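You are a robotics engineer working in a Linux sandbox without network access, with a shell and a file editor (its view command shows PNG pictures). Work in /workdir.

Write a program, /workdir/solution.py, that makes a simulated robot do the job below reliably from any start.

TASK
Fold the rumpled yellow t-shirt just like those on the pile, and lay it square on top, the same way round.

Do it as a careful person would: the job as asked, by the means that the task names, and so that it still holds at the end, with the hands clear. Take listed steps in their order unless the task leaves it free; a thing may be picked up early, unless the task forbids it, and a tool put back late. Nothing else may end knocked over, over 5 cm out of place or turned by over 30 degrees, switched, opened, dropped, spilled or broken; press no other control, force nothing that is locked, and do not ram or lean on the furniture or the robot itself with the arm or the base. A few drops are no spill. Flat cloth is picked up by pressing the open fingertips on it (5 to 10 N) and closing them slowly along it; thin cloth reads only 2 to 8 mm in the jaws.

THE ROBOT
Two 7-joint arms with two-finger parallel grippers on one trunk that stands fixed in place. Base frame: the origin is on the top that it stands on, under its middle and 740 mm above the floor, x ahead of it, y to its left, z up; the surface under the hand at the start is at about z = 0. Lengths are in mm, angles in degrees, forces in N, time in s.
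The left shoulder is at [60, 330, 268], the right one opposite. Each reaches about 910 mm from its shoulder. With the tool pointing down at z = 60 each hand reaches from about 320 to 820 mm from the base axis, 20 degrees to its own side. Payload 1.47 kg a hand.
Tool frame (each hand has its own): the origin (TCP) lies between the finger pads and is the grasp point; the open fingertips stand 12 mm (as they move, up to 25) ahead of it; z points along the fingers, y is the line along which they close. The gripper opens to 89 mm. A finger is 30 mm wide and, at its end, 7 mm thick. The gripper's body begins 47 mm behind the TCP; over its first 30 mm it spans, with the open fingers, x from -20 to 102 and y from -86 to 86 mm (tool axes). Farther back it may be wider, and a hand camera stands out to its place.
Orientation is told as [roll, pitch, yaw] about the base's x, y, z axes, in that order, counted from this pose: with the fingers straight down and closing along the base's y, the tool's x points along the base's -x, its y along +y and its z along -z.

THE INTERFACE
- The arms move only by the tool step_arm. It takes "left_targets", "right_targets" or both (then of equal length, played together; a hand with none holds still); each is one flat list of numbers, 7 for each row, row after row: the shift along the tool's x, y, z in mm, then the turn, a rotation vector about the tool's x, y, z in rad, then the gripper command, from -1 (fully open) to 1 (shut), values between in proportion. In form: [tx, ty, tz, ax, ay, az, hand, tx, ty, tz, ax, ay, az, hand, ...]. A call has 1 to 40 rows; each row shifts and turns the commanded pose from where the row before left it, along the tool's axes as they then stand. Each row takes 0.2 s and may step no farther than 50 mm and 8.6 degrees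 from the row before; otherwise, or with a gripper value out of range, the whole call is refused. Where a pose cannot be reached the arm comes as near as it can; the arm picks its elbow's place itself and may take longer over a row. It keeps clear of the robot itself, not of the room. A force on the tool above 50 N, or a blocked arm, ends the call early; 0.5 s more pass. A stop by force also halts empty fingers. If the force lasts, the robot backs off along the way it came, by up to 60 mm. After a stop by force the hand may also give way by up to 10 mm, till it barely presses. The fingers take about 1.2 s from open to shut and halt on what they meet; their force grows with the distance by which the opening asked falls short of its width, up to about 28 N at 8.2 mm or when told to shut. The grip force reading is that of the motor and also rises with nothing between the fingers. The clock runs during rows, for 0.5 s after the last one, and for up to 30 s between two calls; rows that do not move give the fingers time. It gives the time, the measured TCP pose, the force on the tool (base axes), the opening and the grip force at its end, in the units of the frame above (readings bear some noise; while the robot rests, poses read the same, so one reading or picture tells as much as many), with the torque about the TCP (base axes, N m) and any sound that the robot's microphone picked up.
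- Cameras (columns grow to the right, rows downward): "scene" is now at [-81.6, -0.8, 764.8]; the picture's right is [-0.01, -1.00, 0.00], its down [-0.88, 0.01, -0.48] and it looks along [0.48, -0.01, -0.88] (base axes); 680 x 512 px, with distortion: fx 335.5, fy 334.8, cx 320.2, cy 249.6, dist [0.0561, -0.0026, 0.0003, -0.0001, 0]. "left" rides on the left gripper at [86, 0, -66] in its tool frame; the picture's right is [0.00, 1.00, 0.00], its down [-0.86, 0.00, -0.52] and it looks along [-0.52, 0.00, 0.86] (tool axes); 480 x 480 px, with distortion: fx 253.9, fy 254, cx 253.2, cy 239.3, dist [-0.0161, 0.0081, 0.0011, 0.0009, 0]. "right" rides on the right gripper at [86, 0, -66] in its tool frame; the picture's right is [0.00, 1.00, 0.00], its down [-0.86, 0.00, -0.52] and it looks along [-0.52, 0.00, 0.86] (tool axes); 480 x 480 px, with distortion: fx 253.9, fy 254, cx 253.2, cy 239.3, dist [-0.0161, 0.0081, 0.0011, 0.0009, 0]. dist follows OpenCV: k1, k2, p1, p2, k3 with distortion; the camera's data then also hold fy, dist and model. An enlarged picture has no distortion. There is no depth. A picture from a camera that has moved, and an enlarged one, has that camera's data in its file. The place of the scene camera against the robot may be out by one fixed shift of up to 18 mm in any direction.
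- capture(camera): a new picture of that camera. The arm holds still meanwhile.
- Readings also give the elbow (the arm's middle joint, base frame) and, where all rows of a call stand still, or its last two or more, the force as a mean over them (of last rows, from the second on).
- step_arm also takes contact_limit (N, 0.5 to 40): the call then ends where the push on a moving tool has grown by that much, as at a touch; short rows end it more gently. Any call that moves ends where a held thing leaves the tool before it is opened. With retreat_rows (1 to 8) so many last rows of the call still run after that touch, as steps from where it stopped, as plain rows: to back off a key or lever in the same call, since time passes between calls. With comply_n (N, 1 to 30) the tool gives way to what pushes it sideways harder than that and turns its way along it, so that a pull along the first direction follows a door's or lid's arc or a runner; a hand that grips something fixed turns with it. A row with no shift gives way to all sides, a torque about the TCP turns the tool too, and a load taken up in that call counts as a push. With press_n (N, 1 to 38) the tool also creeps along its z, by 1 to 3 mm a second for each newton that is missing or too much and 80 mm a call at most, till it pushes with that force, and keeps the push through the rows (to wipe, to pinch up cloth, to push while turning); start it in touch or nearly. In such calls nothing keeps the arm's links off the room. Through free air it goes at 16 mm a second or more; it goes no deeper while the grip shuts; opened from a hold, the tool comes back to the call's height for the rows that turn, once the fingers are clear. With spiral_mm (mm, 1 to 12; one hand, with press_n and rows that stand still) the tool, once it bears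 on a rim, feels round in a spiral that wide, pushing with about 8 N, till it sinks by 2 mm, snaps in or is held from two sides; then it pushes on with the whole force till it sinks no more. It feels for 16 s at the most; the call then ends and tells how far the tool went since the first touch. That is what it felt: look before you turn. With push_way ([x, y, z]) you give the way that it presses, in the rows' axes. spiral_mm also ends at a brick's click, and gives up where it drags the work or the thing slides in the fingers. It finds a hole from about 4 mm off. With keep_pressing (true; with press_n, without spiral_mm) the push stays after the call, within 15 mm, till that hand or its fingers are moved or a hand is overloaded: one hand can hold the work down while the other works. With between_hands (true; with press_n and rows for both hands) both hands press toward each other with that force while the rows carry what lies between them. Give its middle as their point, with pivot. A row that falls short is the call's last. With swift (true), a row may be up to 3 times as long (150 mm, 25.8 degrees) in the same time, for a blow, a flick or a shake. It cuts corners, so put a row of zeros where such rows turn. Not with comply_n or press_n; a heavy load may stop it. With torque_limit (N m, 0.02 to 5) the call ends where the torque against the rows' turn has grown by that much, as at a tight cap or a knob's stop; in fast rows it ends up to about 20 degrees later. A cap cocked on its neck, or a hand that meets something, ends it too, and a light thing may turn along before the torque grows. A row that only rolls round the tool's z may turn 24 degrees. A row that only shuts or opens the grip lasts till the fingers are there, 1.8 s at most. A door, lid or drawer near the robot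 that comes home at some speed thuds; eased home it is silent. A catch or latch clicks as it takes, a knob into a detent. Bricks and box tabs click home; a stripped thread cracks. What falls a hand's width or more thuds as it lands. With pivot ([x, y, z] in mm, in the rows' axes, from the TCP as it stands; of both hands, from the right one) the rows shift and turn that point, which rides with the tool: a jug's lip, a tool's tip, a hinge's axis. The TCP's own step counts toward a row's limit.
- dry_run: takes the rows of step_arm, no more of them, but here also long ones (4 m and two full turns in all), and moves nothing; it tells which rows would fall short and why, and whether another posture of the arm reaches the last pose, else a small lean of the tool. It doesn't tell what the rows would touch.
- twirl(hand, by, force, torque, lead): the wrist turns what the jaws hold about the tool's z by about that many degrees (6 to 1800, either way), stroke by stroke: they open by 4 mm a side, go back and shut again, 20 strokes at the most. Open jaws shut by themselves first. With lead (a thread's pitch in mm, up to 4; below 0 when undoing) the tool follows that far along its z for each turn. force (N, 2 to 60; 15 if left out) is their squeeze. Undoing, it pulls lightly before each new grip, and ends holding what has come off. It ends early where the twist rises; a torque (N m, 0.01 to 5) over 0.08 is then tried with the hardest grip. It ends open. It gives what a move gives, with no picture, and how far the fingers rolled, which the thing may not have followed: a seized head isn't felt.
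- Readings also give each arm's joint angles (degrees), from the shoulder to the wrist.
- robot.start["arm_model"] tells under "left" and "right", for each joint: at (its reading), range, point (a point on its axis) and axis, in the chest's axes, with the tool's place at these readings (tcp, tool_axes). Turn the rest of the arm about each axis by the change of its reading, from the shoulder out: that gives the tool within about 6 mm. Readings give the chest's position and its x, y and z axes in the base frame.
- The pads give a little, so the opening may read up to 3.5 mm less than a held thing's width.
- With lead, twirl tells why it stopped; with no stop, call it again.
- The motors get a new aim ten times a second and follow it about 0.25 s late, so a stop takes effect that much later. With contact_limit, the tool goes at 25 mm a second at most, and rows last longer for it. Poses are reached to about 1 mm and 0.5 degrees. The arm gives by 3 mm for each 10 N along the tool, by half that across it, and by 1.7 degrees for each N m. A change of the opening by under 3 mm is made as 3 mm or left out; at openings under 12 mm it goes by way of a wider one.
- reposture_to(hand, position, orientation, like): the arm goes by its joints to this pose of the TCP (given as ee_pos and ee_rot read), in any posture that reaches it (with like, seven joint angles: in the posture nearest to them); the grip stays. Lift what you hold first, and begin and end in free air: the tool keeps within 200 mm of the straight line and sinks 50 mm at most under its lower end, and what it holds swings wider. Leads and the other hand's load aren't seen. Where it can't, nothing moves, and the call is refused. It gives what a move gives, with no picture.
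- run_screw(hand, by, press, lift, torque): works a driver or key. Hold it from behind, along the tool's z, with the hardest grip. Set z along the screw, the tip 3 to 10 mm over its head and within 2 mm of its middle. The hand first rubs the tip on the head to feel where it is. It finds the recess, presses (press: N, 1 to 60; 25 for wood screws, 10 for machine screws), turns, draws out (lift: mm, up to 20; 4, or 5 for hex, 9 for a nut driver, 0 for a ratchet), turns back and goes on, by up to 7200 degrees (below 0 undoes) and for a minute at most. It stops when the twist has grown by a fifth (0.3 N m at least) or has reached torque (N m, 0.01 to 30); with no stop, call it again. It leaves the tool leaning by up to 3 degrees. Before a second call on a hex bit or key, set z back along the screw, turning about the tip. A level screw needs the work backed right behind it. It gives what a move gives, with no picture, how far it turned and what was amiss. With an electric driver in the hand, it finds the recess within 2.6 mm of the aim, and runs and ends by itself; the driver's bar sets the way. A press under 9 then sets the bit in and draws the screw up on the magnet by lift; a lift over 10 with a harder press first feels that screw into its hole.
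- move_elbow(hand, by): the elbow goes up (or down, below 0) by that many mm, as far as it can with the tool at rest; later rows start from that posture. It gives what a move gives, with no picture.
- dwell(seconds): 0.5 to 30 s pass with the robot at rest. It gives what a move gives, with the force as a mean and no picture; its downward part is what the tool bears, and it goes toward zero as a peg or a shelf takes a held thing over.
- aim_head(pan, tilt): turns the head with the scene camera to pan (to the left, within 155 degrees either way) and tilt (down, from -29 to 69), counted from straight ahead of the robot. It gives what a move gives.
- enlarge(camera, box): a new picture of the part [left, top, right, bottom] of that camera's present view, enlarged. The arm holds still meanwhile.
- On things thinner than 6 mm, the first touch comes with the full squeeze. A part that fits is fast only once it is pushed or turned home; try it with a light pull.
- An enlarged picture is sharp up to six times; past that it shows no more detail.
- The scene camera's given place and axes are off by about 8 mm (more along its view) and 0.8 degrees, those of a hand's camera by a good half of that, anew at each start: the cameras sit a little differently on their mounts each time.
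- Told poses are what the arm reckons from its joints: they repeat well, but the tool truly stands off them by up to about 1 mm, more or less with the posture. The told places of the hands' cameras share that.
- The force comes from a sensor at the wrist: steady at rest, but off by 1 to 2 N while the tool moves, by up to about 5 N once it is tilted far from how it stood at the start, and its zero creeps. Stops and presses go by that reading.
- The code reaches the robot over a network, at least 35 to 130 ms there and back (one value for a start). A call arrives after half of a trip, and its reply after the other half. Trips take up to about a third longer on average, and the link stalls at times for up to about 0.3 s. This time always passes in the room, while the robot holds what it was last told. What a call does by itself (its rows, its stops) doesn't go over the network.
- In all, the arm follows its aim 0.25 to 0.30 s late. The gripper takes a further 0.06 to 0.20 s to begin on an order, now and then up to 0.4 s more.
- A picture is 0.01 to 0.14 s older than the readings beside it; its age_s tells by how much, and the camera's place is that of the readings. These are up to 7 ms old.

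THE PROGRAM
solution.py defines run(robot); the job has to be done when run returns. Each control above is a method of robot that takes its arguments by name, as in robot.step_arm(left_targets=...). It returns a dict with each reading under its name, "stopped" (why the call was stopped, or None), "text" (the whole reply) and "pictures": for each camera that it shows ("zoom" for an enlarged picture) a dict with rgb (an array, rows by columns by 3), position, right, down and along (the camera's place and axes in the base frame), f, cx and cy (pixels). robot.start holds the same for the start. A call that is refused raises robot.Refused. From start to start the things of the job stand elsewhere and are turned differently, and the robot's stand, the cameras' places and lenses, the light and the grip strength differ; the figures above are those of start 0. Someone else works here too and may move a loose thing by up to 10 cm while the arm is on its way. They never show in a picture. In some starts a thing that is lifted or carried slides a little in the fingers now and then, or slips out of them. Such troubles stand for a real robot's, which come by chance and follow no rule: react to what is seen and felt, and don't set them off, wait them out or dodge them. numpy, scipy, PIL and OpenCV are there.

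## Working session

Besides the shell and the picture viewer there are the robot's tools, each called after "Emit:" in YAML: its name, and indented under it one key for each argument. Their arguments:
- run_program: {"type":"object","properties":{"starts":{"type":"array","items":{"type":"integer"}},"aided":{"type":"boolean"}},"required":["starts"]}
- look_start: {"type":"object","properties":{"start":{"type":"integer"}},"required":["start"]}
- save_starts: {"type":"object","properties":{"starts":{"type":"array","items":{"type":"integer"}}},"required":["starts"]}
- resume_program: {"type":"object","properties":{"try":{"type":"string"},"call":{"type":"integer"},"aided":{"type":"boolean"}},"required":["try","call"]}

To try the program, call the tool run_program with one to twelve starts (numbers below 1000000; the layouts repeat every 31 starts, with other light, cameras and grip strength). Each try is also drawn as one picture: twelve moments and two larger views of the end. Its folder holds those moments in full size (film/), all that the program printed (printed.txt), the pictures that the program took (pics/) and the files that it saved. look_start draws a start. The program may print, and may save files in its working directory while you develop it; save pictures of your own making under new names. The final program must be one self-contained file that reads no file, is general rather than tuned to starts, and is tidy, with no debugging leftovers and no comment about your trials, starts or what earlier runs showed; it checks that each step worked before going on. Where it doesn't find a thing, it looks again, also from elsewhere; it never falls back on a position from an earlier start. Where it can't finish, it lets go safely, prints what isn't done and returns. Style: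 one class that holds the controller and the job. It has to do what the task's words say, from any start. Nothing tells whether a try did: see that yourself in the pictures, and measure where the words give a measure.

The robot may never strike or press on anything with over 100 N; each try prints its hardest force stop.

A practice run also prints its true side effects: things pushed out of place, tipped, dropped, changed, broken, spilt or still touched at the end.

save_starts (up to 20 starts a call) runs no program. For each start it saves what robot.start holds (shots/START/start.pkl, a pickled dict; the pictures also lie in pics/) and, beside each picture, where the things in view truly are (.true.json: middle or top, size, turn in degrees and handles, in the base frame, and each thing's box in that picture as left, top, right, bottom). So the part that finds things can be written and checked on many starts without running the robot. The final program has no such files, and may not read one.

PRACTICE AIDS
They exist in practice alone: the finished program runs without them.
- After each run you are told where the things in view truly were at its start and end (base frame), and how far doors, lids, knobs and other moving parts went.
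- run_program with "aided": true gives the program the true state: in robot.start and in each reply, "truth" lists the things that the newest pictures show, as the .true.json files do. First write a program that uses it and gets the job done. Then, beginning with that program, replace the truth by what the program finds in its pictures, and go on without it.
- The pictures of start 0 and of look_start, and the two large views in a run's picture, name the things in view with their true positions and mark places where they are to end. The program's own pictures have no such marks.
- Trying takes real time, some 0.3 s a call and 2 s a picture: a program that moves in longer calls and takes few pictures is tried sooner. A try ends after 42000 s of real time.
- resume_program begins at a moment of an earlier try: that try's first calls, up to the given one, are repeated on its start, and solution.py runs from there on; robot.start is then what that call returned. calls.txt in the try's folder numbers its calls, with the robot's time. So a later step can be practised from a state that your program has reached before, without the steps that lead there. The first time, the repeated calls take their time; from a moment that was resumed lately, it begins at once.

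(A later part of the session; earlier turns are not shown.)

View /tmp/a.png

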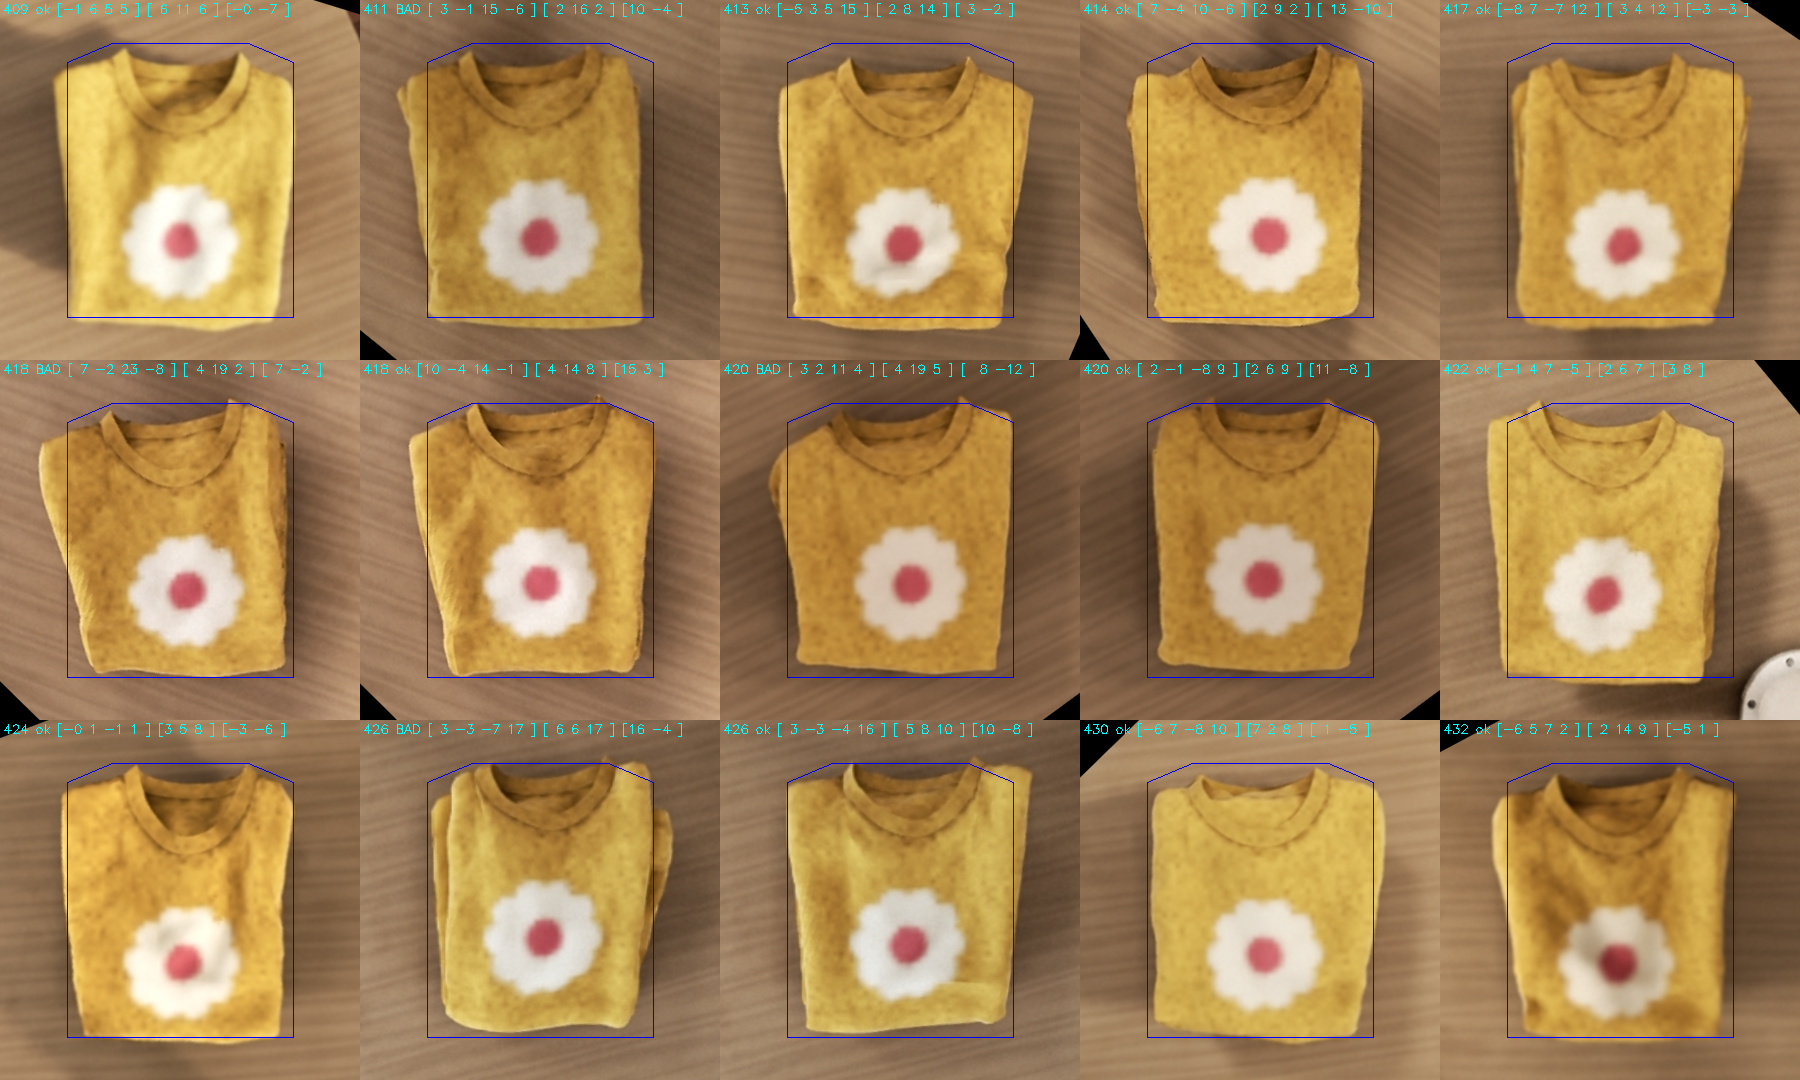

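```bash
cd /workdir/dev; cmp final_v13.py ../solution.py && echo same; python3 - <<'EOF'
import cv2,numpy as np
ims=[]
for s in (411,413,418,426,432,424):
    im=cv2.imread(f'/workdir/runs/030_start{s}/film.png')[600:]
    im=cv2.resize(im,None,fx=.75,fy=.75,interpolation=cv2.INTER_AREA); cv2.putText(im,str(s),(3,20),0,.7,(255,255,0),2); ims.append(im)
cv2.imwrite('/tmp/b.png',np.vstack([np.hstack(ims[i:i+2]) for i in (0,2,4)]))
EOF
grep -n "def compare" -A 18 ../solution.py; grep -n "def work" -A 32 ../solution.py
```

```text
same
1463:    def compare(self, bare, laid):
1464-        """See from the surveys before and after that the shirt lies square on the pile, as neat as those under it.
1465-
1466-        If it has come out wide, any further fold is made narrower.
1467-        """
1468-        overhang, jut = (laid[0] - bare[0])[:, 1], (laid[0] @ [-1, 1])[1:]
1469-        if len(laid[1]) * CELL ** 2 < 0.8 * DAISY_AREA:
1470-            raise Lost("the shirt's front does not lie smooth on top")
1471-        shift = laid[1].mean(0) - (bare[1].mean(0) if len(bare[1]) else [-DAISY_OFFSET, 0])
1472-        self.narrowing = np.clip(self.narrowing + 0.4 * (overhang[2:].sum() - 6), 0, 10)
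1473-        if overhang.max() > 17 or np.abs(overhang.reshape(2, 2).sum(1)).max() > 22 or (np.abs(shift) > [26, 20]).any():
1474-            raise Lost("the shirt does not lie square on the pile")
1475-        if jut.max() > 15:
1476-            raise Lost("cloth sticks out of the pile")
1477-
1478-    # ------------------------------------------------------------------- job
1479-
1480-    def prepare(self):
1481-        for hand in HANDS:
1489:    def work(self):
1490-        self.prepare()
1491-        for _ in range(ATTEMPTS):
1492-            try:
1493-                self.stack(*self.tuck_sides(*self.spread()))
1494-                return
1495-            except Lost as trouble:
1496-                print(f"Starting over: {trouble}.")
1497-                self.put_down()
1498-            if self.reading["clock"] > LAST_START:
1499-                break
1500-        raise GiveUp("it could not be folded neatly")
1501-
1502-    def run(self):
1503-        try:
1504-            self.work()
1505-        except (GiveUp, self.robot.Refused) as reason:
1506-            print(f"The shirt is not folded on the pile: {reason}.")
1507-            if any(self.holds(hand) for hand in self.pose):
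1508-                self.put_down()
1509-
1510-
1511-def run(robot):
1512-    ShirtFolder(robot).run()
```

View /tmp/b.png

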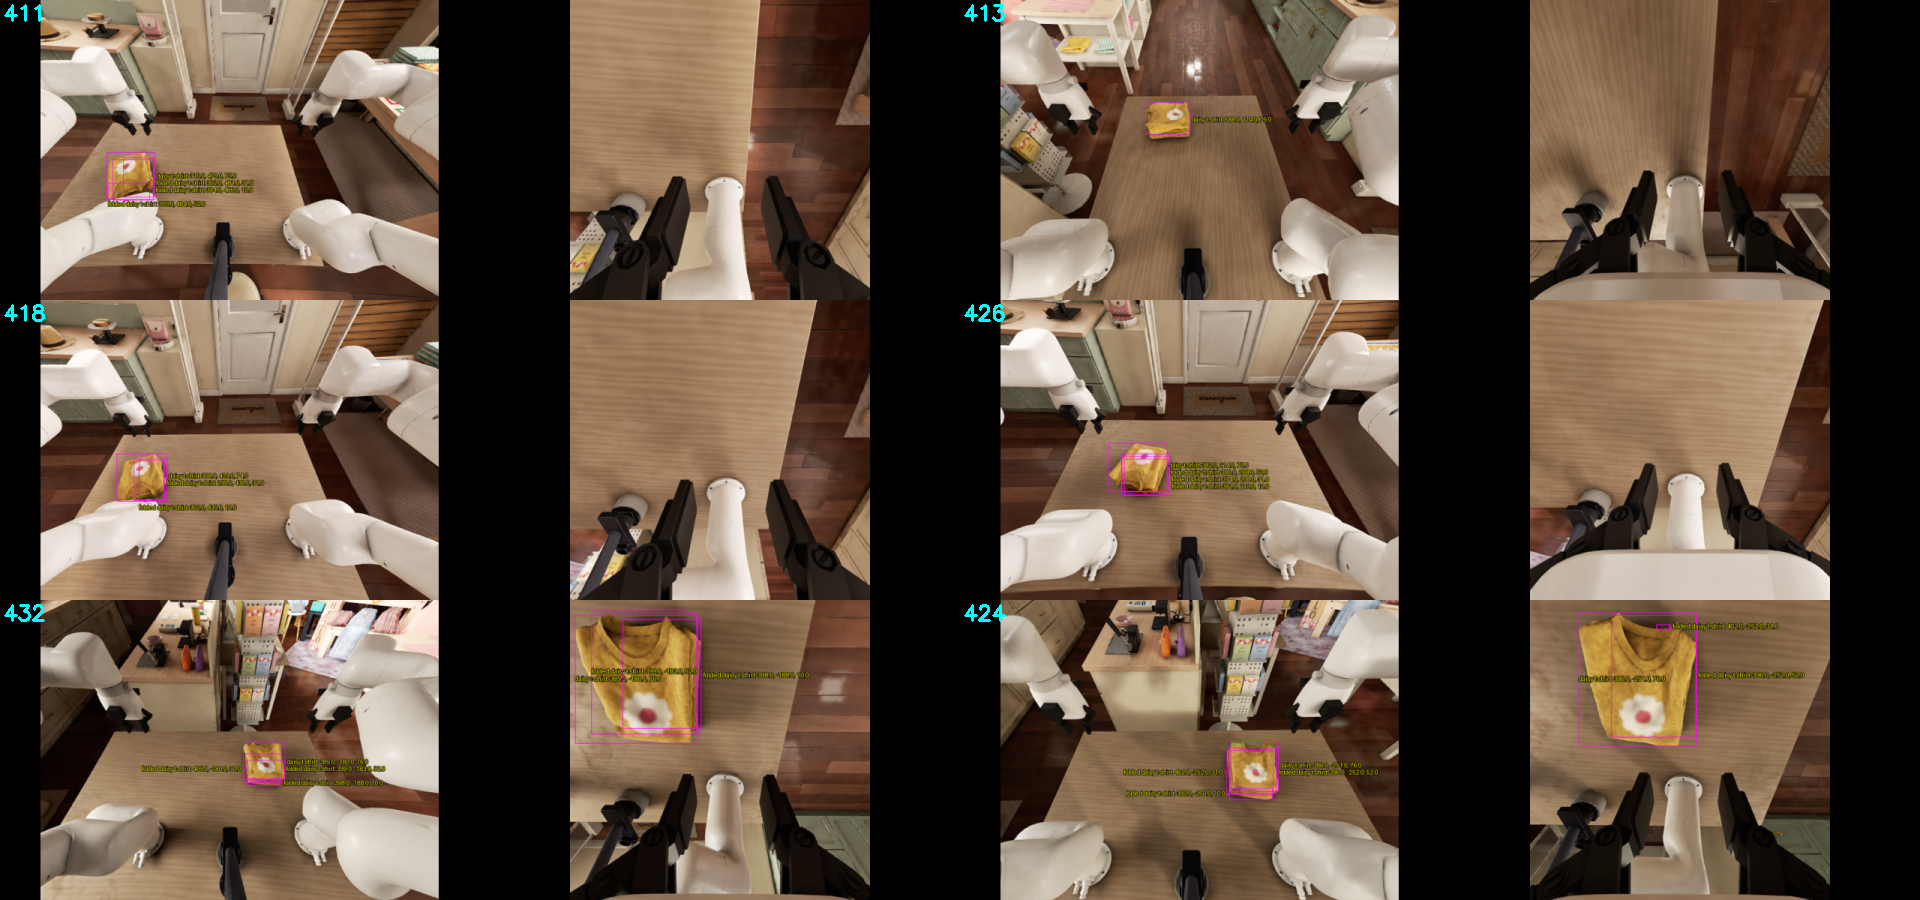

